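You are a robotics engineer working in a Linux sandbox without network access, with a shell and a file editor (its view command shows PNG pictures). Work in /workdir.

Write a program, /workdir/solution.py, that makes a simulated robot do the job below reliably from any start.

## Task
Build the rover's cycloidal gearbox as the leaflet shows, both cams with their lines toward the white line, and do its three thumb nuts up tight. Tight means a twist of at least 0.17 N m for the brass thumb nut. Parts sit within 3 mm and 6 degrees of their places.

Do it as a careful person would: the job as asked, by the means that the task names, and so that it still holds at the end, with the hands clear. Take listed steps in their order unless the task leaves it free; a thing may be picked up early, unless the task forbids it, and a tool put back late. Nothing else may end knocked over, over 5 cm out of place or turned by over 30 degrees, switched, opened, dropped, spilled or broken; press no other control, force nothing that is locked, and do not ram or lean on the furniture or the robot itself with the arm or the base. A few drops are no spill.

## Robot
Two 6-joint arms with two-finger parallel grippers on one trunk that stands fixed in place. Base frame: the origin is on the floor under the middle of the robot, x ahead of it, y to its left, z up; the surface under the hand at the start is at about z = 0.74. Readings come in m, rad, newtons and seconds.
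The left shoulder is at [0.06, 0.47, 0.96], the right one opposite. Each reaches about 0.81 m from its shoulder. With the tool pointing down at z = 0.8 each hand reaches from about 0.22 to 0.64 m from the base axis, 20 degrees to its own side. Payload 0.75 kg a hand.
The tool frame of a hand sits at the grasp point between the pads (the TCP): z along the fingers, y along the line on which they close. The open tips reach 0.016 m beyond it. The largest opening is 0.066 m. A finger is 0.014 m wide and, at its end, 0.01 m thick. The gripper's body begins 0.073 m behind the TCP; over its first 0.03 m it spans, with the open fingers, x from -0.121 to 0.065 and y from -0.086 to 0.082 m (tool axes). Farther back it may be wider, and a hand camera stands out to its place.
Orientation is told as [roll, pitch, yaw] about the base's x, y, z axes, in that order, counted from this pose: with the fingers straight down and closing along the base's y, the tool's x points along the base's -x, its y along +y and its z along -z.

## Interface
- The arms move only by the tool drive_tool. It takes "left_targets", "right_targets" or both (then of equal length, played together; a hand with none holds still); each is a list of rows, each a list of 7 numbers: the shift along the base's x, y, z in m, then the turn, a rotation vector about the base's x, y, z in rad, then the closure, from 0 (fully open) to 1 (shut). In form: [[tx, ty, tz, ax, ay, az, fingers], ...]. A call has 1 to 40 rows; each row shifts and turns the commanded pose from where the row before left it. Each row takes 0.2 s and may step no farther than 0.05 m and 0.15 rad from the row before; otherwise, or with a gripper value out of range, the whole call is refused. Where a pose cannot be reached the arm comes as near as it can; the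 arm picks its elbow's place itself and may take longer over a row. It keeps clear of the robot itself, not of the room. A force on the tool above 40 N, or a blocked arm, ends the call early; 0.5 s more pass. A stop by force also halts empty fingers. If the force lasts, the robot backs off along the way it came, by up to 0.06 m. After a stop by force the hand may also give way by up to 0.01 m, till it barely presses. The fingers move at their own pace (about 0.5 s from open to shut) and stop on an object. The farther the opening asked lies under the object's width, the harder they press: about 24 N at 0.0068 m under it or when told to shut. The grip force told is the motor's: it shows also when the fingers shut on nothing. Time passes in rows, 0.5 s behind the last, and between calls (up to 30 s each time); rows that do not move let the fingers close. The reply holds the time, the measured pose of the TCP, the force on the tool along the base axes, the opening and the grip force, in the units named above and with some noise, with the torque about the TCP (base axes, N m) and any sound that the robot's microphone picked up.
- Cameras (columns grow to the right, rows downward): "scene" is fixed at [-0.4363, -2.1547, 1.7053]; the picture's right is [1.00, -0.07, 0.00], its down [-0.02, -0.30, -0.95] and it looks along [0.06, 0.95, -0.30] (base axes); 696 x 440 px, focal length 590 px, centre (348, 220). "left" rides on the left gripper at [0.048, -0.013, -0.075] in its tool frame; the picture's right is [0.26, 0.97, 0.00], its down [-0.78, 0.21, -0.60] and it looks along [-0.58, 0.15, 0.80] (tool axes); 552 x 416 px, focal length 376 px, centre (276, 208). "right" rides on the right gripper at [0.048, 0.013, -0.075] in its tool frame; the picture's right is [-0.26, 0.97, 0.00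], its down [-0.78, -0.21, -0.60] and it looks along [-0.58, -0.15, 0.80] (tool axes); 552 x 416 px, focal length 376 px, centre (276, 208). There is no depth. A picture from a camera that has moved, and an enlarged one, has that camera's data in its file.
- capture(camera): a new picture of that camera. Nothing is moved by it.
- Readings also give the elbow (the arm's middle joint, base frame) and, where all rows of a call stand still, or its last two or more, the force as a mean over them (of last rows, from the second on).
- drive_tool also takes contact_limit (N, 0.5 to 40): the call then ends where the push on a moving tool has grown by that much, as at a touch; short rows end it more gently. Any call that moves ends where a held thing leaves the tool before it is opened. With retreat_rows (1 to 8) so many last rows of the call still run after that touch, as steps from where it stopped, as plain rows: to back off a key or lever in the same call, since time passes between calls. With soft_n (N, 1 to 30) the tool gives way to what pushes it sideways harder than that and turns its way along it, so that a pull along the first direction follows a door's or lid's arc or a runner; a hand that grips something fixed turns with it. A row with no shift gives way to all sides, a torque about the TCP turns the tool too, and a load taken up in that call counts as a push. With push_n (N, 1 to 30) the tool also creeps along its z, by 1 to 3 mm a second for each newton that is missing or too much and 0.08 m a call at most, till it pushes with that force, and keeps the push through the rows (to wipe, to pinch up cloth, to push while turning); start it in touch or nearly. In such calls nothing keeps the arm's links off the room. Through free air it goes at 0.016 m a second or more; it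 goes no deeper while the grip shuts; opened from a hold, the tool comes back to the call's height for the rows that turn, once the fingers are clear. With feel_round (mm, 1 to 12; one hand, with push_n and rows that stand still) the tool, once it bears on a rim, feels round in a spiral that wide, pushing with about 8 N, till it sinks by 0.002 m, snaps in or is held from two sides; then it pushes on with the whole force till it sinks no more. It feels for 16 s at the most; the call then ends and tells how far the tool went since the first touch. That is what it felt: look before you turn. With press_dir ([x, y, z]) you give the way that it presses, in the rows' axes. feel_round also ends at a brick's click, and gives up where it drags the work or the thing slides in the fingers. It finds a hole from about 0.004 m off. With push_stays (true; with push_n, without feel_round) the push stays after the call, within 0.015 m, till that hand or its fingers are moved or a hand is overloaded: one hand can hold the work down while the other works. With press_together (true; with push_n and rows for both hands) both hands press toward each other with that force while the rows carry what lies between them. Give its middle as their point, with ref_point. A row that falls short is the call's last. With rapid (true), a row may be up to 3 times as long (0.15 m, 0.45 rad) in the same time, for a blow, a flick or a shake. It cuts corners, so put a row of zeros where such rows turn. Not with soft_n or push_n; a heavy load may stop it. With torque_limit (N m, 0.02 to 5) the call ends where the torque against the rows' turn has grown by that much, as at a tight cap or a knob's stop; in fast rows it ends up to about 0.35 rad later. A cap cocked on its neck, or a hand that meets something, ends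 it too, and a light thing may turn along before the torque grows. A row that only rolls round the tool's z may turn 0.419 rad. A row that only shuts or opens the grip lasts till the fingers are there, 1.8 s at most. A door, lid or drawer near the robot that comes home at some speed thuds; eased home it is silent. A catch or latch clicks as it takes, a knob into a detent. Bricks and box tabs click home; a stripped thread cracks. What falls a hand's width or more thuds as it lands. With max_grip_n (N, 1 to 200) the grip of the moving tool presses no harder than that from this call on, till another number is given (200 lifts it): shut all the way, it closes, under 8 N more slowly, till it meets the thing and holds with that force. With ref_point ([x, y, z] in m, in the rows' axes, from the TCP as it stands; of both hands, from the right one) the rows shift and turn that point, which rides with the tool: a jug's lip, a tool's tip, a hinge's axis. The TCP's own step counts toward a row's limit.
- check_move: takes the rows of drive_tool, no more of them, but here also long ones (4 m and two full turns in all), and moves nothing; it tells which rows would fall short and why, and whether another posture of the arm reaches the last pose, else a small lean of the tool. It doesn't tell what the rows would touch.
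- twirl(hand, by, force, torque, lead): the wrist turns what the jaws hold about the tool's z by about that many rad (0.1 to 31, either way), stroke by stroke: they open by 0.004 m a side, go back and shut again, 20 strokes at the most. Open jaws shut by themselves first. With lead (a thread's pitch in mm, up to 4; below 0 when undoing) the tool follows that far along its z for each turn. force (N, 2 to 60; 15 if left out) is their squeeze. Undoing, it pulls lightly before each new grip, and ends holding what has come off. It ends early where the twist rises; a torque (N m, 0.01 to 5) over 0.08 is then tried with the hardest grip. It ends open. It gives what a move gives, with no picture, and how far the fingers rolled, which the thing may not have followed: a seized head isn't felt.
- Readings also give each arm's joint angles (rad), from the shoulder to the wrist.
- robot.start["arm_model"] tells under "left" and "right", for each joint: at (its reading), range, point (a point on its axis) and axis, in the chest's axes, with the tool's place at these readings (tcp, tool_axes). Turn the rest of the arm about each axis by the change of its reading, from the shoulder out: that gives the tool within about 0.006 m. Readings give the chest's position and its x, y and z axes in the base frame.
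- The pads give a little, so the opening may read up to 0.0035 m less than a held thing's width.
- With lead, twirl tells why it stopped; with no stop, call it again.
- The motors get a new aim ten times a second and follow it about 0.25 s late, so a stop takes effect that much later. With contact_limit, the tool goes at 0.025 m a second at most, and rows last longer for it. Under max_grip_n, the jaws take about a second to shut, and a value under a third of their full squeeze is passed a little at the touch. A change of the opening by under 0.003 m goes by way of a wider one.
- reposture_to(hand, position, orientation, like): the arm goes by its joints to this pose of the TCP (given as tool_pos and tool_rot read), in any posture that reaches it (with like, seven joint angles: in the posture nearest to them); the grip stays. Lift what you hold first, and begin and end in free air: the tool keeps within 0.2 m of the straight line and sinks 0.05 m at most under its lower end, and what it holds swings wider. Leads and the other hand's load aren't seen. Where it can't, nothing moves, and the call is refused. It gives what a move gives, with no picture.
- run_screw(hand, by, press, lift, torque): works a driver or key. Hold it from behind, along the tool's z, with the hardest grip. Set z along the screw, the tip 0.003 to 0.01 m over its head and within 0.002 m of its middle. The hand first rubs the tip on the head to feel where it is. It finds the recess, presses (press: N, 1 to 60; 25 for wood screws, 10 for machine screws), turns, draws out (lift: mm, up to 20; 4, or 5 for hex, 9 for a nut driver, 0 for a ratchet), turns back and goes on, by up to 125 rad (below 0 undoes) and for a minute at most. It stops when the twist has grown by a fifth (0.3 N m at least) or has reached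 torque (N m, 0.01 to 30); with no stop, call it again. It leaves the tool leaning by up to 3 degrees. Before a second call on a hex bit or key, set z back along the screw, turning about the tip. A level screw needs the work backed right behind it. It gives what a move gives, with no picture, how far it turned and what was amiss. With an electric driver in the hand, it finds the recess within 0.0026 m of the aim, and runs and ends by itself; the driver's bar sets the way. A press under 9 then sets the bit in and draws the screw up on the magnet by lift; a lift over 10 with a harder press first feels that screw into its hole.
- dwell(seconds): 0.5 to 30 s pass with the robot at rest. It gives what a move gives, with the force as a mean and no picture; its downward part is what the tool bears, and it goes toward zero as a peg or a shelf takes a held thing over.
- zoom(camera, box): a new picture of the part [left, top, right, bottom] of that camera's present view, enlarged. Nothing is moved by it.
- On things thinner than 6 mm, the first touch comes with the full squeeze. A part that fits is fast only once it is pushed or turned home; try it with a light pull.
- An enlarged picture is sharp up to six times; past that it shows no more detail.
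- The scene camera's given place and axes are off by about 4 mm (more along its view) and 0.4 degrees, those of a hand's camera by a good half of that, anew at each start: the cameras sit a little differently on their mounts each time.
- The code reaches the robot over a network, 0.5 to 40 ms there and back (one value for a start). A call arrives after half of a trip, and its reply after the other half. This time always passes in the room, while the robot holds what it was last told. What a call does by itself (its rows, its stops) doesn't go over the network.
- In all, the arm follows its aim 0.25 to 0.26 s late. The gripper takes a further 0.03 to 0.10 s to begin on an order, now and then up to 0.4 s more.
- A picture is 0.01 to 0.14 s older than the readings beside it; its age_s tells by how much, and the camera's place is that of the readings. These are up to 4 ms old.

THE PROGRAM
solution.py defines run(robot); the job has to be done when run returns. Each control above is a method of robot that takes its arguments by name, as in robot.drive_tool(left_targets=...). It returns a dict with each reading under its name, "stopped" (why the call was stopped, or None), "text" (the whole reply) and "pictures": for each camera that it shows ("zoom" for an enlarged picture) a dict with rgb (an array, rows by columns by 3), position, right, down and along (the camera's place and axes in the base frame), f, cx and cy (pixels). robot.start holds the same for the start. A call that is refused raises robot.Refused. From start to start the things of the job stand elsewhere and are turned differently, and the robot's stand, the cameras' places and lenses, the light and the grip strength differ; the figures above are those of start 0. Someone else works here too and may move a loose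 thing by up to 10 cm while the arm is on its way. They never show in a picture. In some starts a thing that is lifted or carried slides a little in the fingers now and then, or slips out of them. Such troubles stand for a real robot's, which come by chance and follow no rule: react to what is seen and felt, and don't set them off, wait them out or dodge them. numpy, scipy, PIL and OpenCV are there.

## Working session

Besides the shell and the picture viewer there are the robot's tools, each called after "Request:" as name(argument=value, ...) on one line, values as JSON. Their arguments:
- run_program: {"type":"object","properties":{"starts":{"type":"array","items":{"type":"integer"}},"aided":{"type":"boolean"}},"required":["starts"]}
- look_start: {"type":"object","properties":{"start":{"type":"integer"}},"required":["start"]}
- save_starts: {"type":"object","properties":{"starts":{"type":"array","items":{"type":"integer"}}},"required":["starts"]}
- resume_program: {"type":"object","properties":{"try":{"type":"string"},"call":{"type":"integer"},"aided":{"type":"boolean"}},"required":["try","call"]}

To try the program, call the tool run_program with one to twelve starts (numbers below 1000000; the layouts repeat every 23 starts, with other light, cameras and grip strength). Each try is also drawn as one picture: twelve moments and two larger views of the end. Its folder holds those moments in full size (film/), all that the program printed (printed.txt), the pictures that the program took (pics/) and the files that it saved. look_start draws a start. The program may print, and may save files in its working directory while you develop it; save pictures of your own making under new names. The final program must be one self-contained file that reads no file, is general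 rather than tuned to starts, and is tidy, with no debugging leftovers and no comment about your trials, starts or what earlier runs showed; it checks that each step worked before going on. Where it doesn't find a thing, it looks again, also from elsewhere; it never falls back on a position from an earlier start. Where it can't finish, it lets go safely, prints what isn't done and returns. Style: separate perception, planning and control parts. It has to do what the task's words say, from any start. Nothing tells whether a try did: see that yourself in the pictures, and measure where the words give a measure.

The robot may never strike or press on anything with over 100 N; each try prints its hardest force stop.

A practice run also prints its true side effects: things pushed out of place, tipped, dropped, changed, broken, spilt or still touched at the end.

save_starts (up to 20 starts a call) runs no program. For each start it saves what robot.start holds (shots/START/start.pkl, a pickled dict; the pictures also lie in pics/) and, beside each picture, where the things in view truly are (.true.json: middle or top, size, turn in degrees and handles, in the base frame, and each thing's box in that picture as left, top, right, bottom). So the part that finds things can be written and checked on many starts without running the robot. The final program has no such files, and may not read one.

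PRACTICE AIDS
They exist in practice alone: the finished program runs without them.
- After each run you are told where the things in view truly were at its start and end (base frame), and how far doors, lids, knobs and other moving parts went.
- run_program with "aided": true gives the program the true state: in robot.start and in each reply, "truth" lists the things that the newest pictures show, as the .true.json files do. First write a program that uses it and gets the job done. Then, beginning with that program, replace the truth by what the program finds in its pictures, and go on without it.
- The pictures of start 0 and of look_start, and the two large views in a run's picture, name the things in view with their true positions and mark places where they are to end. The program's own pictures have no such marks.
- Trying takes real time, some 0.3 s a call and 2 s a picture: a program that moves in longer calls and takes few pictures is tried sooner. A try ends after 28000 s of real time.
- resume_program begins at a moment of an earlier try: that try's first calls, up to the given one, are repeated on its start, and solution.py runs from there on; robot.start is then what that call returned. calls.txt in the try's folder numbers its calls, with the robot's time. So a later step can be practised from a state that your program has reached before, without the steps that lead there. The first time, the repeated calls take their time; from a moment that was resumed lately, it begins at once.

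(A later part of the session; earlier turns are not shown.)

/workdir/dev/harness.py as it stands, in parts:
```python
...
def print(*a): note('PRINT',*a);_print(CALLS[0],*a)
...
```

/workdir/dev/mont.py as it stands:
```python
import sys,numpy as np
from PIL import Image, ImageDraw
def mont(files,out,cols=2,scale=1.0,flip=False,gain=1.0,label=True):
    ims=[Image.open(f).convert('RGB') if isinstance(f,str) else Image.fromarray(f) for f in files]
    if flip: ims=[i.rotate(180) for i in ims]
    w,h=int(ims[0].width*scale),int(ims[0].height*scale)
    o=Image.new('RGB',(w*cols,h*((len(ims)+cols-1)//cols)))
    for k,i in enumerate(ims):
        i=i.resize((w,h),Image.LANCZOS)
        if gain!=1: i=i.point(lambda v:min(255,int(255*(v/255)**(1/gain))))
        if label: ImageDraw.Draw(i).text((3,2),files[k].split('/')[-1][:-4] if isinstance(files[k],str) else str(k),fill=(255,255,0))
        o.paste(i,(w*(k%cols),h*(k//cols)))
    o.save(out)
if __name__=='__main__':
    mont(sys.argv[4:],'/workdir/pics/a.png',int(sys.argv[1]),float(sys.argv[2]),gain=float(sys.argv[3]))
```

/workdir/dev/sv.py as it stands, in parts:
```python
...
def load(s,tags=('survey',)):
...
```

```bash
cd /workdir; cat src/20_shape.py src/22_parts.py
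```

```text
# ======================================================================================
# Shapes: what the parts look like and the room that they take
# ======================================================================================

class Shape:
    """A part's edges, and its body as a lower and an upper height over a grid. z is its axis."""

    def __init__(self, radius, cell=0.2):
        self.radius, self.cell = radius, cell
        ticks = np.arange(-radius - 1, radius + 1 + cell / 2, cell, dtype=np.float32)
        self.corner = ticks[0]
        self.x, self.y = np.meshgrid(ticks, ticks, indexing="ij")
        self.r = np.hypot(self.x, self.y)
        self.low, self.high = np.full_like(self.r, np.inf), np.full_like(self.r, -np.inf)
        self.points, self.tangents, self.weights = np.zeros((0, 3)), np.zeros((0, 3)), np.zeros(0)
        self.barrels = []
        self.bottom, self.top = np.inf, -np.inf
        self.levels = None

    def solid(self, mask, low, high):
        self.low = np.where(mask, np.minimum(self.low, low), self.low)
        self.high = np.where(mask, np.maximum(self.high, high), self.high)
        self.bottom, self.top = float(self.low.min()), float(self.high.max())

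    def within(self, outline):
        mask = np.zeros(self.r.shape, np.uint8)
        cv2.fillPoly(mask, [np.round((outline[:, ::-1] - self.corner) / self.cell * 16).astype(np.int32)], 1, shift=4)
        return ndimage.binary_erosion(mask)

    def line(self, start, end, weight=1.0, step=0.7):
        start, end = np.array(start, float), np.array(end, float)
        count = max(2, int(length(end - start) / step))
        share = (np.arange(count) + 0.5) / count
        self._edge(start + share[:, None] * (end - start), np.tile(end - start, (count, 1)), weight)

    def polygon(self, corners, z, weight=1.0, step=0.7):
        for a, b in zip(corners, np.roll(corners, -1, 0)):
            self.line((*a, z), (*b, z), weight, step)

    def curve(self, outline, z, weight=1.0, keep=slice(None)):
        points = np.c_[outline, np.full(len(outline), z)]
        self._edge(points[keep], (np.roll(points, -1, 0) - np.roll(points, 1, 0))[keep], weight)

    def circle(self, radius, z, at=(0, 0), weight=1.0, step=0.8):
        self.curve(ring(radius, at, step), z, weight)

    def barrel(self, radius, low, high, at=(0, 0), weight=1.0):
        """An upright cylinder, whose two side outlines depend on where it is seen from."""
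        self.barrels.append((np.array(at, float), radius, np.arange(low + 0.5, high, 0.8), weight))

    def _edge(self, points, tangents, weight):
        self.points = np.vstack([self.points, points])
        self.tangents = np.vstack([self.tangents, tangents / length(tangents)[:, None]])
        self.weights = np.r_[self.weights, np.full(len(points), weight)]

    def edges_from(self, eye):
        """Points, tangents and weights of all edges, for an eye in the part's frame."""
        points, tangents, weights = [self.points], [self.tangents], [self.weights]
        for at, radius, heights, weight in self.barrels:
            way = eye[:2] - at
            if length(way) > 1.5 * radius:
                for side in (-1, 1):
                    xy = at + polar(radius, np.arctan2(way[1], way[0]) + side * np.arccos(radius / length(way)))
                    points.append(np.c_[np.tile(xy, (len(heights), 1)), heights])
                    tangents.append(np.tile(UP, (len(heights), 1)))
                    weights.append(np.full(len(heights), weight))
        return np.vstack(points), np.vstack(tangents), np.concatenate(weights)

    def contains(self, points):
        i, j = (np.clip(((points[..., k] - self.corner) / self.cell + 0.5).astype(int), 0, len(self.r) - 1) for k in (0, 1))
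        return (points[..., 2] > self.low[i, j] + 0.05) & (points[..., 2] < self.high[i, j] - 0.05)

    def room(self, points):
        """How far the points are from the body and all that is under it; a gap from above counts threefold."""
        if self.levels is None:
            self.levels = [(top, ndimage.distance_transform_edt(self.high < top) * self.cell)
                           for top in np.unique(self.high[self.high > -np.inf])]
        inside = np.clip(points[..., :2], self.corner, -self.corner - self.cell)
        i, j = np.moveaxis(((inside - self.corner) / self.cell + 0.5).astype(int), -1, 0)
        beyond = np.maximum(length(points[..., :2]) - length(inside), 0)
        return np.min([np.hypot(aside[i, j] + beyond, 3 * np.maximum(points[..., 2] - top, 0)) for top, aside in self.levels], 0)

    def hides(self, points, eye):
        """Which of the points the body hides from the eye; all are in the part's frame."""
        rays = eye - points
        rays /= length(rays)[:, None]
        to_middle = UP * (self.bottom + self.top) / 2 - points
        along = (to_middle * rays).sum(1)
        half = np.sqrt(np.maximum(self.radius ** 2 + (self.top - self.bottom) ** 2 / 4 - length(to_middle) ** 2 + along ** 2, 0))
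        rise = np.where(abs(rays[:, 2]) < 1e-6, 1e-6, rays[:, 2])
        planes = np.sort((np.array([[self.bottom], [self.top]]) - points[:, 2]) / rise, 0)
        near = np.maximum(np.maximum(along - half, planes[0]), 0.6)
        far = np.minimum(along + half, planes[1])
        hidden, test = np.zeros(len(points), bool), far > near
        if test.any():
            steps = near[test, None] + (far - near)[test, None] * np.linspace(0, 1, 48) ** 1.5
            hidden[test] = self.contains(points[test, None] + steps[..., None] * rays[test, None]).any(1)
        return hidden


def ring(radius, at=(0, 0), step=0.8):
    return at + polar(radius, np.linspace(0, TURN, max(12, int(TURN * radius / step)), endpoint=False))


PLATE_Z = TABLE_Z + 56.0
ECCENTRIC = 2.5
LAYER = 8.0
PINS = polar(38.0, np.arange(7) * TURN / 7)
STUDS = polar(60.0, 30 * DEG + np.arange(3) * TURN / 3)
DRIVE_HOLES = polar(20.0, np.arange(6) * TURN / 6)
SHOULDER_Z, STUD_TOP = 22.4, 43.9
TIP_X, TIP_Z = 3.6, 15.6


def d_outline(radius, flat, x=0.0):
    outline = ring(radius, step=0.5)
    return np.c_[np.minimum(outline[:, 0], flat) + x, outline[:, 1]]


def bar(x0, x1, half):
    return np.array([[x0, -half], [x1, -half], [x1, half], [x0, half]])


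def housing_shape():
    """The plate with its shaft, pins and studs. The origin is the shaft's foot; x runs along the white line."""
    shape = Shape(70, 0.25)
    shape.solid(shape.r < 68.6, -7.4, 0)
    shape.circle(68.95, -0.6)
    shape.circle(68.95, -7.4, weight=0.6)
    shape.polygon(bar(5.9, 28.0, 1.05), 0.1, weight=2)
    for at in PINS:
        shape.solid(np.hypot(shape.x - at[0], shape.y - at[1]) < 2.8, 0, 20.6)
        shape.barrel(3, 0, 19.8, at)
        shape.circle(3, 0, at, 0.7)
        shape.circle(3, 19.9, at)
    for at in STUDS:
        distance = np.hypot(shape.x - at[0], shape.y - at[1])
        shape.solid(distance < 5.8, 0, SHOULDER_Z - 0.4)
        shape.solid(distance < 2.75, 0, STUD_TOP - 0.4)
        shape.barrel(6, 0, SHOULDER_Z - 0.5, at)
        shape.circle(6, 0, at, 0.7)
        shape.circle(6, SHOULDER_Z - 0.5, at)
        shape.barrel(2.92, SHOULDER_Z, STUD_TOP - 1, at)
        shape.circle(2.05, STUD_TOP, at, 0.6)
    shaft = d_outline(4, 2.55)
    shape.solid(shape.within(shaft), 0, 15.2)
    shape.curve(shaft, 0, 0.7)
    shape.curve(shaft, 15.15)
    shape.barrel(4, 0, 15, weight=0.5)
    return shape


def stand_shape():
    """The foot and the motor under the housing's plate, in the housing's frame."""
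    shape = Shape(130, 1.0)
    shape.solid((abs(shape.x) < 88) & (abs(shape.y) < 83), -56, -46)
    shape.solid((shape.x > 0) & (shape.x < 120) & (abs(shape.y - 30) < 21), -50, -12)
    return shape


def cam_shape(hole_x, line_from):
    shape, hole = Shape(8.7, 0.1), d_outline(4.3, 2.82, hole_x)
    shape.solid((shape.r < 8.5) & ~ndimage.binary_dilation(shape.within(hole), iterations=3), 0, LAYER)
    shape.circle(8.6, LAYER, step=0.5)
    shape.circle(8.6, 0, step=0.5)
    shape.barrel(8.6, 0, LAYER)
    shape.curve(hole, LAYER)
    shape.polygon(bar(line_from, 8.15, 0.8), LAYER + 0.1, step=0.5)
    return shape


def bearing_shape():
    shape = Shape(12.7, 0.1)
    shape.solid((shape.r < 12.45) & (shape.r > 9.0), 0.8, LAYER - 0.85)
    shape.solid((shape.r < 11.7) & (shape.r > 9.8), 0, LAYER)
    for radius, z, weight in ((12.55, 7.15, 0.6), (12.55, 0.7, 0.6), (10.0, 8, 1), (11.45, 8, 1), (8.87, 7.2, 0.6), (8.87, 0.8, 0.6)):
        shape.circle(radius, z, weight=weight, step=0.6)
    shape.barrel(12.55, 0.8, 7.2)
    return shape


def disc_shape(valley):
    """A six-lobed cycloid with a valley at this angle; the drive holes begin on x."""
    t = np.linspace(0, TURN, 264, endpoint=False)
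    path, normal = 38 * np.exp(1j * t) - ECCENTRIC * np.exp(7j * t), 38 * np.exp(1j * t) - 7 * ECCENTRIC * np.exp(7j * t)
    rim = (path - 8.4 * normal / abs(normal)) * np.exp(1j * valley)
    shape, outline = Shape(32.2, 0.15), np.c_[rim.real, rim.imag]
    body = shape.within(outline) & (shape.r > 13.0)
    for z in (0, LAYER):
        shape.curve(outline, z)
        shape.circle(12.85, z)
        for at in DRIVE_HOLES:
            shape.circle(5.4, z, at, 1 if z else 0.5)
            body &= np.hypot(shape.x - at[0], shape.y - at[1]) > 5.55
    shape.solid(body, 0, LAYER)
    return shape


def roller_shape():
    shape = Shape(8.1, 0.1)
    shape.solid((shape.r < 7.9) & (shape.r > 3.4), 1.4, 20.5)
    shape.solid((shape.r < 6.4) & (shape.r > 4.4), 0, 22)
    for radius, z, weight in ((8, 20.5, 1), (8, 1.4, 1), (6.5, 22, 0.6), (4.3, 22, 0.6), (3.3, 21, 1.3)):
        shape.circle(radius, z, weight=weight, step=0.5)
    shape.barrel(8, 1.5, 20.5)
    return shape


def hub_shape():
    shape, hexagon = Shape(25.7, 0.15), polar(10.9, np.arange(6) * TURN / 6)
    shape.solid(shape.r < 25.35, 14.9, 18.7)
    shape.solid(shape.r < 12.7, 14.9, 28.7)
    shape.solid(shape.within(hexagon), 14.9, 45.6)
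    for radius, z, weight in ((25.5, 14.9, 1), (25.5, 18.75, 1), (24.85, 19.4, 0.5), (12.85, 19.4, 0.6), (12.85, 28.7, 0.7)):
        shape.circle(radius, z, weight=weight)
    shape.barrel(12.85, 19.4, 28.7)
    shape.polygon(hexagon * 0.955, 46, 2)
    for corner in hexagon:
        shape.line((*corner, 31), (*corner, 45))
    for at in DRIVE_HOLES:
        shape.solid(np.hypot(shape.x - at[0], shape.y - at[1]) < 2.35, 0.3, 15)
        shape.barrel(2.5, 1.5, 15, at, 1.5)
    return shape


def cover_shape():
    """Two rings and three arms; the first arm lies along x."""
    shape = Shape(69.2, 0.25)
    body = (shape.r < 46.9) & (shape.r > 34.3) | (shape.r < 23.4)
    for angle in np.arange(3) * TURN / 3:
        turn = rot(UP * angle)[:2, :2]
        u, v = (turn[0, k] * shape.x + turn[1, k] * shape.y for k in (0, 1))
        body = (body | (np.hypot(u - np.clip(u, 0, 60), v) < 8.8)) & (np.hypot(u - 60, v) > 3.7)
        for z in (0, LAYER):
            shape.circle(3.5, z, turn @ [60, 0], 1.5 if z else 0.5)
            shape.curve((polar(9, np.linspace(-1.5, 1.5, 34)) + [60, 0]) @ turn.T, z, keep=slice(1, -1))
            for side, (start, end) in itertools.product((-9, 9), ((23, 32), (47.5, 59))):
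                shape.line((*turn @ [start, side], z), (*turn @ [end, side], z))
            for radius, gap in ((47.15, 0.21), (34.05, 0.29), (23.6, 0.42)):
                shape.curve(polar(radius, angle + np.linspace(gap, TURN / 3 - gap, int(radius * 2))), z, keep=slice(1, -1))
    shape.circle(14.6, 0)
    shape.circle(14.6, LAYER)
    shape.solid(body & (shape.r > 14.85), 0, LAYER)
    return shape


def nut_shape():
    shape = Shape(12.5, 0.1)
    shape.solid((shape.r < 11.8) & (shape.r > 3.45), 5.5, 15)
    shape.solid((shape.r < 11.2) & (shape.r > 3.45), 5.5, 16)
    shape.solid((shape.r < 6.5) & (shape.r > 3.45), 0, 16)
    shape.circle(11.3, 16, step=0.5)
    shape.circle(3.3, 16, weight=1.5, step=0.4)
    shape.circle(12.1, 5.5, weight=0.4)
    shape.barrel(12.2, 6.5, 15, weight=0.5)
    return shape


def finger_corners(opening, side, depth):
    """The corners of one wedge-shaped finger in the tool frame, from its tip back by depth."""
    return np.array([[x, side * (opening / 2 + y), TIP_Z - d] for d in (0, depth)
                     for x in (TIP_X - 5 - 0.348 * d, TIP_X + 5 + 0.198 * d) for y in (0.05 + 0.094 * d, 1.7 + 0.442 * d)])


def finger_outline(opening, eye):
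    """The edges of both fingers' ends that stand against the background."""
    shape = Shape(1)
    shape.solid(shape.r < 0.3, -0.1, 0.1)
    for side in (-1, 1):
        corners = finger_corners(opening, side, 22)
        rays = corners - eye
        hull = cv2.convexHull((rays[:, :2] / rays[:, 2:]).astype(np.float32), returnPoints=False).ravel()
        for a, b in zip(hull, np.roll(hull, -1)):
            if min(a, b) < 4:
                shape.line(corners[a], corners[b], 2 if max(a, b) < 4 else 1)
    return shape


def plate_outline():
    shape = Shape(1)
    shape.solid(shape.r < 0.3, -0.1, 0.1)
    shape.circle(68.95, -0.6)
    return shape


HOUSING, STAND, PLATE = housing_shape(), stand_shape(), plate_outline()
```

```bash
cd /workdir; cat src/30_fit.py src/32_find.py src/34_parts_find.py src/36_calibration.py
```

```text
# ======================================================================================
# Perception: fitting a shape's edges to pictures
# ======================================================================================

class Picture:
    """A picture with its lens data; free marks the pixels that no finger covers."""

    def __init__(self, data):
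        self.rgb = np.ascontiguousarray(data["rgb"])
        self.f = float(data["f"])
        self.centre = np.array([data["cx"], data["cy"]], float) - 0.5
        self.smooth = cv2.GaussianBlur(self.rgb.astype(np.float32), (0, 0), 0.8)
        self.size = np.array(self.rgb.shape[1::-1])
        self.free = np.ones(self.rgb.shape[:2], bool)
        dx, dy = (cv2.Sobel(self.smooth, cv2.CV_32F, *order, scale=1 / 8) for order in ((1, 0), (0, 1)))
        self.slopes = np.array([dot(dx, dx), dot(dx, dy), dot(dy, dy)])
        self.grain = 0.6 + 2.0 * float(np.percentile(length(dx[::3, ::3]), 35))
        self.maps = {}

    def mask_fingers(self, opening, mount, margin):
        covered = np.zeros(self.free.shape, np.uint8)
        for side in (-1, 1):
            corners = self.project(apply(inverse(mount), finger_corners(opening, side, 76)))
            cv2.fillConvexPoly(covered, cv2.convexHull(np.round(corners).astype(np.int32)), 1)
        self.free = cv2.distanceTransform(1 - covered, cv2.DIST_L2, 3) > margin

    def project(self, points):
        return points[..., :2] / np.maximum(points[..., 2:], 1.0) * self.f + self.centre

    def rays(self, pixels):
        flat = (np.asarray(pixels, float) - self.centre) / self.f
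        return np.concatenate([flat, np.ones_like(flat[..., :1])], -1)

    def shows(self, pixels, margin=3):
        inside = ((pixels > margin) & (pixels < self.size - 1 - margin)).all(-1)
        whole = np.clip(np.round(pixels), 0, self.size - 1).astype(int)
        return inside & self.free[whole[..., 1], whole[..., 0]]

    def colours(self, pixels):
        grid = np.asarray(pixels, np.float32)
        flat = cv2.remap(self.smooth, grid.reshape(-1, grid.shape[-2], 2), None, cv2.INTER_LINEAR, borderMode=cv2.BORDER_REPLICATE)
        return flat.reshape(grid.shape[:-1] + (3,))

    def edge_maps(self, blur):
        """For eight directions of an edge's normal, how clearly such an edge shows at each pixel."""
        if blur not in self.maps:
            cos, sin = polar(1, np.arange(8) * np.pi / 8).T.astype(np.float32)
            across = np.sqrt(abs(np.tensordot(np.c_[cos * cos, 2 * cos * sin, sin * sin], self.slopes, 1)))
            clear = np.maximum(across - np.roll(across, 4, 0), 0)
            self.maps = {blur: np.array([cv2.GaussianBlur(each / (each + 2 * self.grain), (0, 0), blur) * self.free for each in clear])}
        return self.maps[blur]


@dataclass
class Fit:
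    pose: np.ndarray
    information: np.ndarray     # what the pictures alone tell, as an inverse covariance of a nudge
    score: float                # the share of the edges in view that were found
    count: int                  # how many edge points were in view


class Trace:
    """The edge points of a shape that one picture can show."""

    def __init__(self, shape, pose, picture, camera, others=(), most=4000):
        self.picture, self.to_camera = picture, inverse(camera)
        eye = apply(inverse(pose), camera[:3, 3])
        self.points, self.tangents, self.weights = shape.edges_from(eye)
        self.index = np.arange(len(self.points))
        pixels, _, depth = self.at(pose)
        stride = np.maximum(1, np.round(2.5 * depth / (0.8 * picture.f)))
        self.keep(picture.shows(pixels) & (depth > 20) & (self.index % stride == 0))
        self.keep(slice(None, None, 1 + len(self.points) // most))
        self.keep(~shape.hides(self.points, eye))
        for other, place in others:
            points, viewer = apply(inverse(place) @ pose, self.points), apply(inverse(place), camera[:3, 3])
            hidden = other.hides(points, viewer)
            for side in (inverse(place) @ camera)[:3, :2].T:
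                hidden |= other.hides(points + 0.5 * side, viewer) | other.hides(points - 0.5 * side, viewer)
            self.keep(~hidden)

    def keep(self, which):
        self.points, self.tangents, self.weights, self.index = (
            a[which] for a in (self.points, self.tangents, self.weights, self.index))

    def at(self, pose):
        """Pixels, unit normals and depths of the points."""
        seen = self.to_camera @ pose
        points = apply(seen, self.points)
        pixels = self.picture.project(points)
        way = self.picture.project(points + 0.05 * self.tangents @ seen[:3, :3].T) - pixels
        return pixels, way[:, ::-1] * [1, -1] / np.maximum(length(way), 1e-9)[:, None], points[:, 2]

    def match(self, pose, width):
        """Finds for each point the likeliest edge along its normal, some width pixels from it at most."""
        pixels, self.normals, _ = self.at(pose)
        offsets = np.arange(-np.ceil(2 * width) - 1.5, np.ceil(2 * width) + 2, 0.5)
        profile = self.picture.colours(pixels[:, None] + offsets[:, None] * self.normals[:, None])
        slope, offsets = length(profile[:, 2:] - profile[:, :-2]), offsets[1:-1]
        middle = slope[:, 1:-1]
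        clear = middle / (middle + 2 * self.picture.grain)
        merit = ((middle >= slope[:, :-2]) & (middle > slope[:, 2:])) * clear * np.exp(-0.5 * (offsets[1:-1] / width) ** 2)
        rows, best = np.arange(len(pixels)), merit.argmax(1)
        before, peak, after = (slope[rows, best + k] for k in range(3))
        fine = np.clip(0.5 * (before - after) / np.minimum(before - 2 * peak + after, -1e-6), -0.5, 0.5)
        self.found = pixels + (offsets[best + 1] + 0.5 * fine)[:, None] * self.normals
        self.clear = np.clip((peak / self.picture.grain - 0.8) / 1.5, 0, 1) * (merit[rows, best] > 0)

    def linearise(self, pose):
        """Each point's distance in pixels to its edge, and how a nudge of the pose moves the point."""
        arms = self.points @ pose[:3, :3].T
        points = apply(self.to_camera, arms + pose[:3, 3])
        gaps = ((self.found - self.picture.project(points)) * self.normals).sum(1)
        pull = np.c_[self.normals, -(self.normals * points[:, :2]).sum(1) / points[:, 2]] * self.picture.f / points[:, 2:]
        pull = pull @ self.to_camera[:3, :3]
        return gaps, np.c_[pull, np.cross(arms, pull)]


def spread(shift, height=None, lean=DEG, yaw=DEG):
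    """The inverse covariance of a nudge, from standard deviations."""
    return np.diag(1 / np.array([shift, shift, shift if height is None else height, lean, lean, yaw], float) ** 2)


def fit_shape(shape, pose, views, prior, others=(), widths=(3, 2, 1.3, 1), expected=None):
    """Refines a pose on (picture, camera pose) views. The prior holds it to the expected pose."""
    expected = pose if expected is None else expected
    information, found, total, count = np.zeros((6, 6)), 0.0, 0.0, 0
    for number, width in enumerate(widths):
        if number in (0, len(widths) - 2):
            traces = [Trace(shape, pose, picture, camera, others) for picture, camera in views]
            traces = [trace for trace in traces if len(trace.points) > 5]
        if not traces:
            return Fit(pose, np.zeros((6, 6)), 0.0, 0)
        for trace in traces:
            trace.match(pose, width)
        for _ in range(3):
            information, pull, found, total, count = np.zeros((6, 6)), np.zeros(6), 0.0, 0.0, 0
            for trace in traces:
                gaps, rates = trace.linearise(pose)
                weights = trace.weights * trace.clear / (1 + (gaps / (0.6 * width)) ** 2) ** 2
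                weights *= 4 / (1 + weights.sum() / 100)
                information += rates.T @ (rates * weights[:, None])
                pull += rates.T @ (gaps * weights)
                found += (trace.weights * trace.clear * (abs(gaps) < 1.1)).sum()
                total, count = total + trace.weights.sum(), count + len(gaps)
            pose = nudged(pose, np.linalg.solve(information + prior, pull - prior @ difference(pose, expected)))
    return Fit(pose, information, found / total, count)


def about_z(angles):
    return np.outer(angles, UP)


def leans(step, count):
    ticks = np.arange(-count, count + 1)
    return np.array([(x * step, y * step, 0) for x in ticks for y in ticks if np.hypot(x, y) < count + 0.5])


def search_shape(shape, pose, view, reach, turns=((0.0, 0.0, 0.0),), others=(), level=True):
    """The pose, shifted by up to reach and turned by one of the rotation vectors, whose edges show best.

    It shifts level with the table, or else across the line of sight."""
    picture, camera = view
    scale = picture.f / length(pose[:3, 3] - camera[:3, 3])
    step = max(1, int(reach * scale / 24))
    maps = picture.edge_maps(0.6 + 0.6 * step)
    ticks = np.arange(-int(reach * scale / step), int(reach * scale / step) + 1) * step
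    shifts = np.array([s for s in itertools.product(ticks, ticks) if np.hypot(*s) <= ticks[-1] + 0.5])
    best = (-1.0, pose, np.zeros(2))
    for turn in np.asarray(turns, float):
        turned = pose @ pose_of(matrix=rot(turn))
        trace = Trace(shape, turned, picture, camera, others, most=600)
        if len(trace.points) > 5:
            pixels, normals, _ = trace.at(turned)
            bins = np.round(np.arctan2(normals[:, 1], normals[:, 0]) / np.pi * 8).astype(int) % 8
            where = np.clip(np.round(pixels).astype(int)[None] + shifts[:, None], 0, picture.size - 1)
            scores = maps[bins, where[..., 1], where[..., 0]] @ trace.weights / (trace.weights.sum() + 5)
            scores *= 1 - 0.15 * (length(shifts) / max(ticks[-1], 1)) ** 2
            if scores.max() > best[0]:
                best = (scores.max(), turned, shifts[scores.argmax()])
    score, pose, shift = best
    anchor = apply(pose, UP * max(shape.top, 0) * 0.7)
    local = apply(inverse(camera), anchor)
    ray = camera[:3, :3] @ picture.rays(picture.project(local) + shift)
    depth = (anchor[2] - camera[2, 3]) / ray[2] if level else local[2]
    return shifted(pose, camera[:3, 3] + ray * depth - anchor), score


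# ======================================================================================
# Perception: finding things
# ======================================================================================

class TopView:
    """The edges that a view shows, laid out on a level plane."""

    def __init__(self, view, z, cell, reach=520.0):
        picture, camera = view
        self.z, self.cell = z, cell
        rim = [(u, v) for u in np.linspace(0, picture.size[0], 9) for v in np.linspace(0, picture.size[1], 9)]
        rays = picture.rays(rim) @ camera[:3, :3].T
        depths = np.minimum((z - camera[2, 3]) / np.minimum(rays[:, 2], -1e-3), reach / length(rays))
        spots = camera[:2, 3] + rays[:, :2] * depths[:, None]
        self.corner = spots.min(0)
        x, y = np.meshgrid(*(np.arange(a, b + 4 * cell, cell) for a, b in zip(self.corner, spots.max(0))))
        points = apply(inverse(camera), np.dstack([x, y, np.full_like(x, z)]))
        pixels = picture.project(points)
        self.seen = (picture.shows(pixels) & (points[..., 2] > 20) & (length(points) < reach)).astype(np.float32)
        colours = cv2.GaussianBlur(picture.colours(pixels), (0, 0), 0.6)
        dx, dy = (cv2.Sobel(colours, cv2.CV_32F, *order, scale=1 / 8) for order in ((1, 0), (0, 1)))
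        doubled = np.dstack([(dx * dx - dy * dy).sum(2), 2 * (dx * dy).sum(2)])
        strength = np.sqrt(length(doubled)) + 1e-6
        self.edges = doubled * (self.seen / strength / (strength + 2 * picture.grain))[..., None]

    def rings(self, radii, least, most=12):
        """Scores and places of the spots round which concentric edges of these radii show best."""
        half = int(max(radii) / self.cell) + 3
        x, y = np.meshgrid(*[np.arange(-half, half + 1, dtype=np.float32)] * 2)
        weight = sum(np.exp(-0.5 * ((np.hypot(x, y) - r / self.cell) / 0.7) ** 2) / np.sqrt(r) for r in radii)
        weight, angle = weight / weight.sum(), 2 * np.arctan2(y, x)
        total, seen = (sum(cv2.filter2D(layer, -1, kernel, borderType=cv2.BORDER_CONSTANT) for layer, kernel in pairs) for pairs in (
            ((self.edges[..., 0], weight * np.cos(angle)), (self.edges[..., 1], weight * np.sin(angle))), ((self.seen, weight),)))
        scores = total / np.maximum(seen, 0.75)
        rows, columns = np.nonzero((scores > least) & (scores == ndimage.maximum_filter(scores, int(9 / self.cell) | 1)))
        peaks = [(scores[r, c], self.corner + self.cell * np.array([c, r])) for r, c in zip(rows, columns)]
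        return sorted(peaks, key=lambda peak: -peak[0])[:most]


def colours_on(view, pose, points):
    """The colours at points of a thing, and which of them the picture shows."""
    picture, camera = view
    pixels = picture.project(apply(inverse(camera) @ pose, points))
    return picture.colours(pixels), picture.shows(pixels)


def white_line_yaw(view, pose):
    yaws = np.arange(0, TURN, DEG)
    strips = [[apply(pose_of(yaw=yaw), [(x, y, 0) for x in range(8, 28)]) for yaw in yaws] for y in (-3, 0, 3)]
    left, middle, right = (colours_on(view, pose, strip)[0].sum(2) for strip in strips)
    return yaws[np.percentile(middle - np.maximum(left, right), 30, axis=1).argmax()]


def find_housing(view):
    """The housing's fit in a view whose camera pose may be some degrees off, or None."""
    for _, xy in TopView(view, PLATE_Z, 2.5).rings([69], 0.1, 2):
        pose = fit_shape(PLATE, pose_of((*xy, PLATE_Z)), [view], spread(30, 30, 0.3 * DEG, 0.01), widths=(8, 6, 4, 3, 2)).pose
        pose = pose @ pose_of(yaw=white_line_yaw(view, pose))
        for turns in (leans(2 * DEG, 4), about_z(np.arange(-4, 5) * 1.5 * DEG), leans(DEG, 1)):
            pose = search_shape(HOUSING, pose, view, 5, turns, level=False)[0]
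        fit = fit_shape(HOUSING, pose, [view], spread(30, 30, 5 * DEG, 5 * DEG), widths=(3, 3, 2, 2, 1.3, 1))
        if fit.score > 0.66 and fit.count > 300:
            return fit
    return None


def track_housing(view, pose, roughly):
    """The housing's fit near the pose where it is expected, or None."""
    pose = search_shape(HOUSING, pose, view, 25 if roughly else 8, about_z(np.arange(-2, 3) * 2 * DEG if roughly else [0.0]), level=False)[0]
    fit = fit_shape(HOUSING, pose, [view], spread(10, 10, 2 * DEG, 2 * DEG), widths=(4, 3, 2, 2, 1.3, 1))
    return fit if fit.score > 0.66 else None


def find_fingers(picture, opening, mount):
    """The fit of the tool frame to the fingers in a picture, told in the tool frame that the mount gives."""
    shape = finger_outline(opening, mount[:3, 3])
    picture.free[:] = True
    pose = search_shape(shape, np.eye(4), (picture, mount), 7, level=False)[0]
    return fit_shape(shape, pose, [(picture, mount)], spread(5, 5, DEG, DEG), widths=(6, 4, 3, 2, 1.3, 1))


ON_TABLE = spread(10, 0.7, 0.3 * DEG, 20 * DEG)
NEAR_TABLE = spread(10, 0.12, 0.3 * DEG, 20 * DEG)


def has_tint(kind, pose, view):
    """Whether the part's face has its kind's colour, measured against the table round it."""
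    around = ring(kind.shape.radius + 9, step=3)
    face, shown = colours_on(view, pose, kind.face_points)
    table, table_shown = colours_on(view, pose, np.c_[around, np.zeros(len(around))])
    if shown.sum() < 20 or table_shown.sum() < 5:
        return False
    red, green, blue = np.log((np.median(face[shown], 0) + 12) / (np.median(table[table_shown], 0) + 12))
    return (abs(np.array([red - green, blue - green, green]) - kind.tint) < kind.tint_spread).all()


def merit(fit):
    return fit.score * fit.count / (fit.count + 15)


def fit_on_table(kind, pose, view, others, reach, any_yaw=True, prior=ON_TABLE):
    """The fit of a part that stands on the table within reach of a pose."""
    steps = int(kind.period * kind.shape.radius / (2.5 if kind.period < TURN else 1.2)) if any_yaw else 0
    turns = about_z(np.linspace(0, kind.period, steps, endpoint=False) if steps else [0.0])
    pose = search_shape(kind.shape, pose, view, reach, turns, others)[0]
    return fit_shape(kind.shape, pose, [view], prior, others, widths=(2, 1.5, 1.2, 1))


def turned_about(pose, point, turn):
    return pose_of(point, rot(turn)) @ shifted(pose, -point)


def yaw_trials(kind):
    """Small turns about a part's axis that are worth a separate try."""
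    return np.array([0, -1, 1, -2, 2]) * {0: 0, TURN: 6 * DEG}.get(kind.period, 2.5 * DEG) if kind.period else [0.0]


def fit_near_table(kind, pose, view, others, reach):
    """The fit of a part on the table from close by; beyond a reach of some mm, it may be turned any way."""
    first = fit_on_table(kind, pose, view, others, reach, reach > 5, NEAR_TABLE)
    starts = [first.pose @ pose_of(yaw=yaw) for yaw in yaw_trials(kind)] if first.score < 0.9 else []
    return max([first] + [fit_shape(kind.shape, start, [view], NEAR_TABLE, others) for start in starts], key=merit)


def fit_held(kind, held, view):
    """The fit of a part in the fingers, where it may have slid. The camera's pose and the result are in the tool frame."""
    kept = fit_shape(kind.shape, held, [view], spread(0.3, 0.3, 0.5 * DEG, 0.5 * DEG))
    if kept.score > 0.92:
        return kept
    pads = UP * 10
    lever = np.eye(6)
    lever[:3, 3:] = np.cross(np.eye(3), pads - held[:3, 3]).T
    loose = lever.T @ np.diag(np.array([2, 0.4, 1.2, 0.7 * DEG, 2.5 * DEG, 3 * DEG]) ** -2.0) @ lever
    trials = [turned_about(held, pads, [0, pitch * DEG, 0]) for pitch in (0, -4, 4, -9, 9, -15, 15, -22, 22, -30, 30)]
    trials += [held @ pose_of(yaw=yaw) for yaw in yaw_trials(kind)[1:]]
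    found = [(*search_shape(kind.shape, trial, view, 5, level=False), trial) for trial in trials]
    fits = [fit_shape(kind.shape, pose, [view], loose, expected=trial) for pose, _, trial in sorted(found, key=lambda each: -each[1])[:4]]
    fits.append(fit_shape(kind.shape, held, [view], loose, widths=(7, 5, 3, 2, 1.3, 1)))
    best = max(fits, key=lambda fit: merit(fit) - 0.3 * length(difference(fit.pose, held)[3:]))
    return best if merit(best) > merit(kept) + 0.04 else kept


def fit_at_seat(kind, seat, views, others):
    """The fit of a part that is centred on its seat, but may stand too high, lean or be turned."""
    starts = [shifted(seat, UP * height) for height in (0, 2.5, 5, 8, 12, 16, 21) if height < 2.2 * kind.shape.top]
    starts += [seat @ pose_of(yaw=yaw) for yaw in yaw_trials(kind)[1:]]
    prior = spread(0.4, 1.5, 2 * DEG, 10 * DEG)
    return max((fit_shape(kind.shape, start, views, prior, others, (4, 3, 2, 1.3, 1)) for start in starts), key=merit)


def spot_parts(view, kinds, housing):
    """The parts of these kinds that one view seems to show on the table."""
    tops, found = {face: TopView(view, TABLE_Z + face, 1.0, 480) for face in {kind.face for kind in kinds}}, []
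    for kind in kinds:
        for _, xy in tops[kind.face].rings(kind.rings, 0.12, 10):
            pose = pose_of((*xy, TABLE_Z))
            if in_work_area(pose, housing) and not hidden_by_housing(pose, view, housing) and has_tint(kind, pose, view):
                fit = fit_on_table(kind, pose, view, (), 3)
                if fit.score > 0.45 and has_tint(kind, fit.pose, view):
                    found.append(Part(kind, fit.pose, fit.score))
    return found


def in_work_area(pose, housing):
    x, y = pose[:2, 3] - housing[:2, 3]
    return -215 < x < 300 and abs(y) < 595 and STAND.room(apply(inverse(housing), pose[:3, 3])) > 0.5


def hidden_by_housing(pose, view, housing):
    shares = np.linspace(0, 1, 60)[:, None]
    sight = apply(inverse(housing), pose[:3, 3] + UP * 8 + shares * (view[1][:3, 3] - pose[:3, 3]))
    return ((length(sight[:, :2]) < 68) & (sight[:, 2] < 0)).any()


def merge_sightings(sightings, known):
    """The parts that sightings from several views agree on best, as far as the known parts leave room for them."""
    groups = []
    for part in sorted(sightings, key=lambda part: -part.score):
        group = next((g for g in groups if g[0].kind is part.kind and length(g[0].pose[:2, 3] - part.pose[:2, 3]) < 12), None)
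        groups.append([part]) if group is None else group.append(part)
    parts = list(known)
    for group in sorted(groups, key=lambda g: -g[0].score - 0.3 * sum(max(part.score - 0.62, 0) for part in g[1:4])):
        best = group[0]
        wanted = sum(part.kind is best.kind for part in parts) < best.kind.count
        overlaps = any(length(part.pose[:2, 3] - best.pose[:2, 3]) < part.kind.shape.radius * 0.7 + best.kind.shape.radius * 0.7 + 8 for part in parts)
        if wanted and not overlaps and best.score > 0.6:
            best.pose[:2, 3] = np.median([part.pose[:2, 3] for part in group[:4]], 0)
            parts.append(Part(best.kind, pose_of((*best.pose[:2, 3], TABLE_Z), yaw=yaw_of(best.pose)), best.score))
    return parts


# ======================================================================================
# Perception: where the hands and their cameras truly are
# ======================================================================================

class Calibration:
    """Finds the arms' joint offsets, the cameras' mounts and the housing's place from sightings.

    The unknowns are six offsets and a nudge of the mount for each arm, then the housing's x, y and yaw."""

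    def __init__(self, arms):
        self.arms, self.sightings = list(arms), []
        self.values = np.zeros(27)
        self.prior = 1 / np.r_[np.tile([0.02, 0.025, 0.025, 0.06, 0.06, 0.06, 2.5, 2.5, 2.5, 0.006, 0.006, 0.006], 2), 1e4, 1e4, 1e2] ** 2
        self.housing = None

    def add_fingers(self, arm, fit):
        self._add(arm, None, inverse(arm.mount) @ fit.pose, fit, spread(0.1, lean=0.003, yaw=0.003))

    def add_housing(self, arm, camera, fit):
        if self.housing is None:
            self.values[24:] = (*fit.pose[:2, 3], yaw_of(fit.pose))
        self._add(arm, arm.joints, inverse(camera) @ fit.pose, fit, spread(0.3, lean=0.003, yaw=0.002))

    def _add(self, arm, joints, seen, fit, floor):
        information = np.linalg.inv(np.linalg.inv(fit.information + 1e-9 * floor) + np.linalg.inv(floor))
        self.sightings.append((arm, joints, seen, information))
        for _ in range(3):
            normal, pull = np.diag(self.prior), -self.prior * self.values
            for sighting in self.sightings:
                miss, rates = self._miss(*sighting[:3])
                weight = sighting[3] / (1 + miss @ sighting[3] @ miss / 30)
                normal, pull = normal + rates.T @ weight @ rates, pull - rates.T @ weight @ miss
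            self.values += np.linalg.solve(normal, pull)
        for number, each in enumerate(self.arms):
            each.offsets, each.mount = self.values[12 * number:][:6].copy(), nudged(each.given_mount, self.values[12 * number + 6:][:6])
        if any(sighting[1] is not None for sighting in self.sightings):
            self.housing = pose_of((*self.values[24:26], PLATE_Z), yaw=self.values[26])

    def _miss(self, arm, joints, seen):
        """How far a sighting lies from where the unknowns put it, and how they change that."""
        first, rates = 12 * self.arms.index(arm), np.zeros((6, 27))
        tool, jacobian, true = np.eye(4), np.zeros((6, 6)), np.eye(4)
        if joints is not None:
            tool, jacobian = arm.linkage.forward(joints + self.values[first:first + 6])
            true = pose_of((*self.values[24:26], PLATE_Z), yaw=self.values[26])
            rates[[0, 1, 5], [24, 25, 26]] = -1
        camera = tool @ nudged(arm.given_mount, self.values[first + 6:first + 12])
        pose = camera @ seen
        for columns, twists, origin in ((first, jacobian, tool), (first + 6, np.kron(np.eye(2), tool[:3, :3]), camera)):
            rates[:, columns:columns + 6] = twists
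            rates[:3, columns:columns + 6] += np.cross(twists[3:].T, pose[:3, 3] - origin[:3, 3]).T
        return difference(pose, true), rates
```

```bash
cd /workdir; cat dev/t21.py; echo ------; cat dev/tw.py; echo -----; cat dev/nt.sh; echo ----; cat dev/ed.py; echo ----; cat dev/lk.py; echo; cat dev/lib.py; ls runs | tail -15; ls runs/033* | head -40
```

```text
from lib import *
class R: pass
def series(run,side):
    L,st=pickle.load(open(f'/workdir/runs/{run}/log.pkl','rb'));S=pickle.loads(st[min(st)]);r=R();r.start=S['start'];a=Arm(r,side);cmd=None;out=[]
    for e in L:
        if e[0]!='call': continue
        _,n,name,k,o=e
        if name=='reposture_to' and k['hand']==side:
            ro,p,y=k['orientation'];cmd=pose_of(np.array(k['position'])*1000,rot([0,0,y])@rot([0,p,0])@rot([ro,0,0])@FINGERS_DOWN)
        elif name=='drive_tool' and side+'_targets' in k and cmd is not None:
            for row in k[side+'_targets']: cmd=nudged(cmd,np.r_[np.array(row[:3])*1000,row[3:6]])
            if o['stopped']: cmd=None;continue
        else: continue
        a.read(o);q=a.joints;qc=a.linkage.solve(cmd,q);T,J=a.linkage.forward(q)
        if qc is None: continue
        W=np.r_[o[side+'_force'],np.array(o[side+'_wrist_torque'])*1000]
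        out.append((n,q,qc-q,J.T@W,a.linkage.sag(q),len(k.get(side+'_targets',[])),o[side+'_finger_force'],name))
    return out
if __name__=='__main__':
    o=series(sys.argv[1],sys.argv[2]);n=np.array([x[0] for x in o]);lag=np.array([x[2]+x[4] for x in o]);tau=np.array([x[3] for x in o])
    m=n<int(sys.argv[3])
    K=[np.polyfit(lag[m,j],tau[m,j],1)[0] for j in range(6)];print('K',np.array(K)/1000)
    d=(tau/(-JOINT_STIFFNESS)-lag)*1000
    for a in range(0,n.max(),int(sys.argv[4])):
        m=(n>=a)&(n<a+int(sys.argv[4]))
        if m.sum()>2: print(a,m.sum(),sum(x[5] for x,mm in zip(o,m) if mm),np.median(d[m],0).round(),[x[0] for x,mm in zip(o,m) if mm and x[7]!='drive_tool'] or '')
------
import sys,re
run=sys.argv[1];lim=int(sys.argv[2]);a=int(sys.argv[3]) if len(sys.argv)>3 else 0
out='';on=False;n=0
for l in open(f'/workdir/runs/{run}/notes.txt'):
    w=l.replace('[',' ').replace(']',' ').split()
    if int(w[0])<a: continue
    if 'turning' in l: on=True;out+='\n'+l.strip()+' :: '
    if not on: continue
    if w[1]=='tw': out+='%d(%d %s) '%(round(float(w[2])*100),round(float(w[3])*100),','.join(str(int(float(x))) for x in w[4:7]));n+=1
    if w[1]=='INSPECT' and 'nut' in l: out+='| h%.1f '%float(w[8])
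    if w[1] in('PRINT','STATE'): out+=' '+l.strip()[:50]
    if n>lim: break
print(out)
-----
#!/bin/bash
# nt.sh run from to : notes, compact
awk -v a=$2 -v b=$3 '$1>=a && $1<=b' /workdir/runs/$1/notes.txt | tr -s ' ' | sed 's/\[ /[/g;s/ \]/]/g' | awk '{ if ($2=="MOVE"||$2=="STATE"||$2=="held") printf "\n"; printf "%s; ", $0 }'; echo
----
def sub(f,a,b):
    f='/workdir/'+f;s=open(f).read();assert s.count(a)==1,(f,a,s.count(a));open(f,'w').write(s.replace(a,b))
def cut(f,a,b,new):
    f='/workdir/'+f;s=open(f).read();assert s.count(a)==1,(f,a,s.count(a));i=s.index(a);j=s.index(b,i) if b else len(s);open(f,'w').write(s[:i]+new+s[j:])
----
from lib import *
KN={k.name:k for k in KINDS}
def looks(run):
    d=f'/workdir/runs/{run}';L,_=pickle.load(open(d+'/log.pkl','rb'));E=[e for e in L if e[0]=='look']
    files=[f for f in sorted(glob.glob(d+'/pics/*.png'),key=lambda f:int(f.split('/')[-1].split('_')[0])) if not f.split('/')[-1].startswith('000')][-len(E):]
    return {e[1]:(e,f) for e,f in zip(E,files)}
def view_of(ef):
    e,f=ef;p=Picture({**e[6],'rgb':np.array(Image.open(f).convert('RGB'))});p.mask_fingers(e[5],e[4],3);return p,e[3]
def draw(view,items,zoom=1):
    p,c=view;im=cv2.resize((255*(p.rgb/255)**0.65).astype(np.uint8),None,fx=zoom,fy=zoom,interpolation=cv2.INTER_CUBIC)
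    for shape,pose in items:
        for u in Trace(shape,pose,p,c).at(pose)[0]: cv2.circle(im,tuple(int(round(x)) for x in (u+.5)*zoom-.5),0,(255,0,255),-1)
    return im

import glob,pickle,sys,os
from PIL import Image
sys.path.insert(0,'/workdir/dev')
from mont import mont
for _f in sorted(glob.glob('/workdir/src/*.py')): exec(compile(open(_f).read(),_f,'exec'))
np.set_printoptions(precision=2,suppress=True,linewidth=170)
032_start5
032_start6
032_start7
032_start8
032_start9
033_start0
033_start1
033_start2
033_start3
033_start4
033_start5
033_start6
033_start7
033_start8
033_start9
runs/033_start0:
calls.txt
film
film.png
log.pkl
notes.txt
pics
printed.txt
solution.py

runs/033_start1:
calls.txt
film
film.png
log.pkl
notes.txt
pics
printed.txt
solution.py

runs/033_start2:
calls.txt
film
film.png
log.pkl
notes.txt
pics
printed.txt
solution.py

runs/033_start3:
calls.txt
film
film.png
log.pkl
notes.txt
pics
printed.txt
solution.py
```

```bash
cd /workdir/dev; python t21.py 033_start2 left 100 60 | head -14; python - <<'E'
from lib import *
L,st=pickle.load(open('/workdir/runs/033_start8/log.pkl','rb'))
t=0
for e in L:
    if e[0]=='call':
        if e[2]=='reposture_to': print(e[1],'%.1f'%(e[4]['time_s']-t),e[4]['text'][:260].replace('\n',' '))
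        t=e[4]['time_s']
print(t,max(e[1] for e in L))
E
for s in 0 1 2 3 4 5 6 7 8 9; do grep -E "STATE" ../runs/033_start$s/notes.txt | awk '{printf "%s ",$1}'; echo; done
```

```text
K [ -38.82   27.64 -131.58   -9.18 -102.17   -2.43]
0 9 96 [ 0. -2. -2.  3. -2. -1.] [2]
60 27 377 [-2.  1. -1.  2. -3. -6.] 
120 10 113 [  1.   1.  -5.  -3. -15.  -2.] 
180 10 114 [-6.  5.  1. -6.  9. -8.] 
240 20 214 [-3.  2. -3. -4.  3. -4.] 
300 12 133 [ -1.  -2.  -5.  -6. -18.  -2.] 
1 1.6 time_s: 1.6 left_tool_pos: [0.3366, 0.1063, 1.0222] left_tool_rot: [0.019, 0.014, -0.003] left_force: [-1.4, 1.6, -1.2] left_wrist_torque: [-0.06, -0.07, 0.01] left_gripper_width: 0.066 left_finger_force: 0.0 left_joint angles: [0.92, 0.361, 0.0, 1.203, 0.0, 1
2 1.8 time_s: 3.4 left_tool_pos: [0.2902, 0.4386, 1.0273] left_tool_rot: [0.002, 0.016, -0.003] left_force: [4.7, -1.7, 2.9] left_wrist_torque: [0.01, 0.07, 0.09] left_gripper_width: 0.066 left_finger_force: 0.1 left_joint angles: [0.134, -0.403, 0.0, 2.082, 0.002, 
127 142 156 186 202 216 244 259 276 295 312 329 345 376 394 409 658 1342 job.fill(seat);states[CALLS[0]]=pickle.dumps(dump(job));note('STATE',n+1) 
91 121 141 169 184 199 223 241 258 274 290 305 321 338 353 377 job.fill(seat);states[CALLS[0]]=pickle.dumps(dump(job));note('STATE',n+1) 
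93 121 135 167 182 197 212 227 242 257 275 290 308 340 355 370 518 job.fill(seat);states[CALLS[0]]=pickle.dumps(dump(job));note('STATE',n+1) 
93 128 148 169 
91 132 149 164 195 210 233 249 264 280 299 316 331 349 371 410 job.fill(seat);states[CALLS[0]]=pickle.dumps(dump(job));note('STATE',n+1) 
101 116 132 153 169 183 213 230 245 260 276 293 309 325 379 397 997 job.fill(seat);states[CALLS[0]]=pickle.dumps(dump(job));note('STATE',n+1) 
85 110 124 139 170 187 204 219 235 252 268 284 300 315 331 349 796 job.fill(seat);states[CALLS[0]]=pickle.dumps(dump(job));note('STATE',n+1) 
93 109 
101 117 131 180 200 215 230 246 261 278 308 328 354 385 425 
97 113 129 147 197 211 243 259 275 292 310 325 377 393 409 437 job.fill(seat);states[CALLS[0]]=pickle.dumps(dump(job));note('STATE',n+1) Traceback (most recent call last):
  File "<stdin>", line 7, in <module>
KeyError: 'time_s'
```

```bash
cd /workdir/dev; python tw.py 033_start2 26; python tw.py 033_start5 26;  python tw.py 033_start0 30; python tw.py 033_start6 26; grep -h "MOVE turning" ../runs/033*/notes.txt | awk '{print $4,$6,$8}' | sort | uniq -c
```

```text
387 MOVE turning right tilt 0 span 307 :: | h7.2 4(1 1,-1,1) 10(18 0,-1,1) 8(13 -1,0,1) 11(15 0,1,1) 5(14 0,1,1) | h5.8 12(12 1,-1,1) | h6.8 2(7 -1,-1,0) | h5.7 0(0 0,0,0) 13(11 -1,0,0) | h6.1 13(14 -1,0,0) | h5.5 7(9 0,0,0) | h5.1 7(12 1,-1,1) 6(15 -1,-2,0) 8(6 -2,0,0) 6(6 -1,2,0) 5(12 0,2,1) | h4.5 0(11 1,0,1) 4(8 1,0,1) 12(10 1,0,1) | h4.1 8(10 -1,-1,0) | h3.9 0(11 0,0,1) 3(7 0,0,1) 10(15 -1,0,1) 8(11 -1,0,1) 8(6 0,0,1) | h3.4 8(16 0,0,1) 5(15 0,0,1) 

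414 MOVE turning right tilt 12 span 135 :: | h6.3 1(13 0,0,0) -2(-1 0,0,0) 1(5 0,0,0) | h6.9 2(-6 0,1,3) -1(0 0,1,3) 4(7 1,0,3) | h6.2 2(-16 0,0,-2) 5(0 0,0,-2) -1(-11 0,0,-2) | h5.6 4(12 0,1,2) 0(3 1,1,2) 4(14 1,0,2) | h5.3 5(12 1,2,1) 3(2 2,1,1) 0(7 2,-1,1) | h5.0 4(4 1,2,3) 0(4 2,1,3) -3(7 2,-1,3) | h4.3 12(1 1,2,1) | h4.2 5(10 -1,0,-5) | h3.8 4(5 0,2,3) -1(2 1,1,3) -1(-8 1,0,3) | h4.4 6(10 1,2,2) 2(11 1,1,2) 1(7 1,0,2) | h3.5 4(0 1,3,4) 

429 MOVE turning right tilt 0 span 307 :: | h7.2 8(11 0,0,0) 9(14 0,0,0) 2(12 -1,0,-1) 5(12 -1,0,0) 8(14 0,0,0) | h5.7 11(17 -3,3,-6) 8(9 1,4,-5) 7(16 2,1,-5) 8(8 2,-1,-6) 7(12 -1,-2,-5) | h4.9 11(9 -3,3,-6) 11(16 1,4,-5) | h5.4 10(12 -2,-1,-3) | h5.1 11(11 -1,1,-2) | h5.2 14(12 -1,0,-3) | h4.8 12(14 0,0,0) | h4.3 14(13 1,1,0) | h4.9 10(-5 1,1,0) | h4.7 20(11 0,0,2) | h5.1 12(6 1,1,0) | h4.6 14(11 1,1,1) | h4.2 17(11 2,1,2) | h4.3 17(13 2,1,1) | h4.5 19(11 1,1,1) | h4.5 17(14 2,1,1) | h4.0 17(10 1,1,0) | h4.1 16(13 1,1,-1) | h4.2 24(11 2,1,0) | h3.6 15(-9 2,1,0) | h4.1 16(9 0,1,0) | h3.7 20(6 1,1,0) 

373 MOVE turning right tilt 0 span 307 :: | h7.1 3(12 0,1,-1) 5(16 0,1,-1) 3(13 1,0,-1) 1(2 1,-1,-1) 3(12 0,-1,-1) | h6.2 13(17 0,0,2) | h6.1 10(15 0,0,1) | h6.2 14(13 0,0,4) | h6.5 8(11 -1,-1,0) | h6.2 15(17 1,-1,5) | h6.1 7(1 -1,-1,0) | h5.8 13(9 0,1,5) | h6.2 10(14 0,0,1) | h5.6 13(11 -1,1,6) | h5.5 13(11 0,0,2) | h5.2 9(13 -1,-1,0) | h5.4 15(5 1,-1,6) | h5.2 13(13 -1,0,-2) | h4.8 11(-4 -1,-1,-1) | h4.0 18(13 -1,-1,2) | h4.1 17(11 -1,-1,2) | h4.9 16(13 -1,-1,1) | h4.2 19(13 0,0,6) | h4.8 23(16 0,0,5) | h5.0 23(17 0,0,4) | h4.8 21(15 0,0,4)  491 PRINT Trying again: a nut jams before it is do| h5.0 
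493 MOVE turning right tilt 0 span 307 :: | h3.9 28(17 0,0,0) 
     13 left 0 307
     13 left 12 120
      6 left 24 105
     29 right 0 307
     12 right 0 315
      9 right 12 135
     13 right 12 142
     12 right 36 127
     13 right 36 90
```

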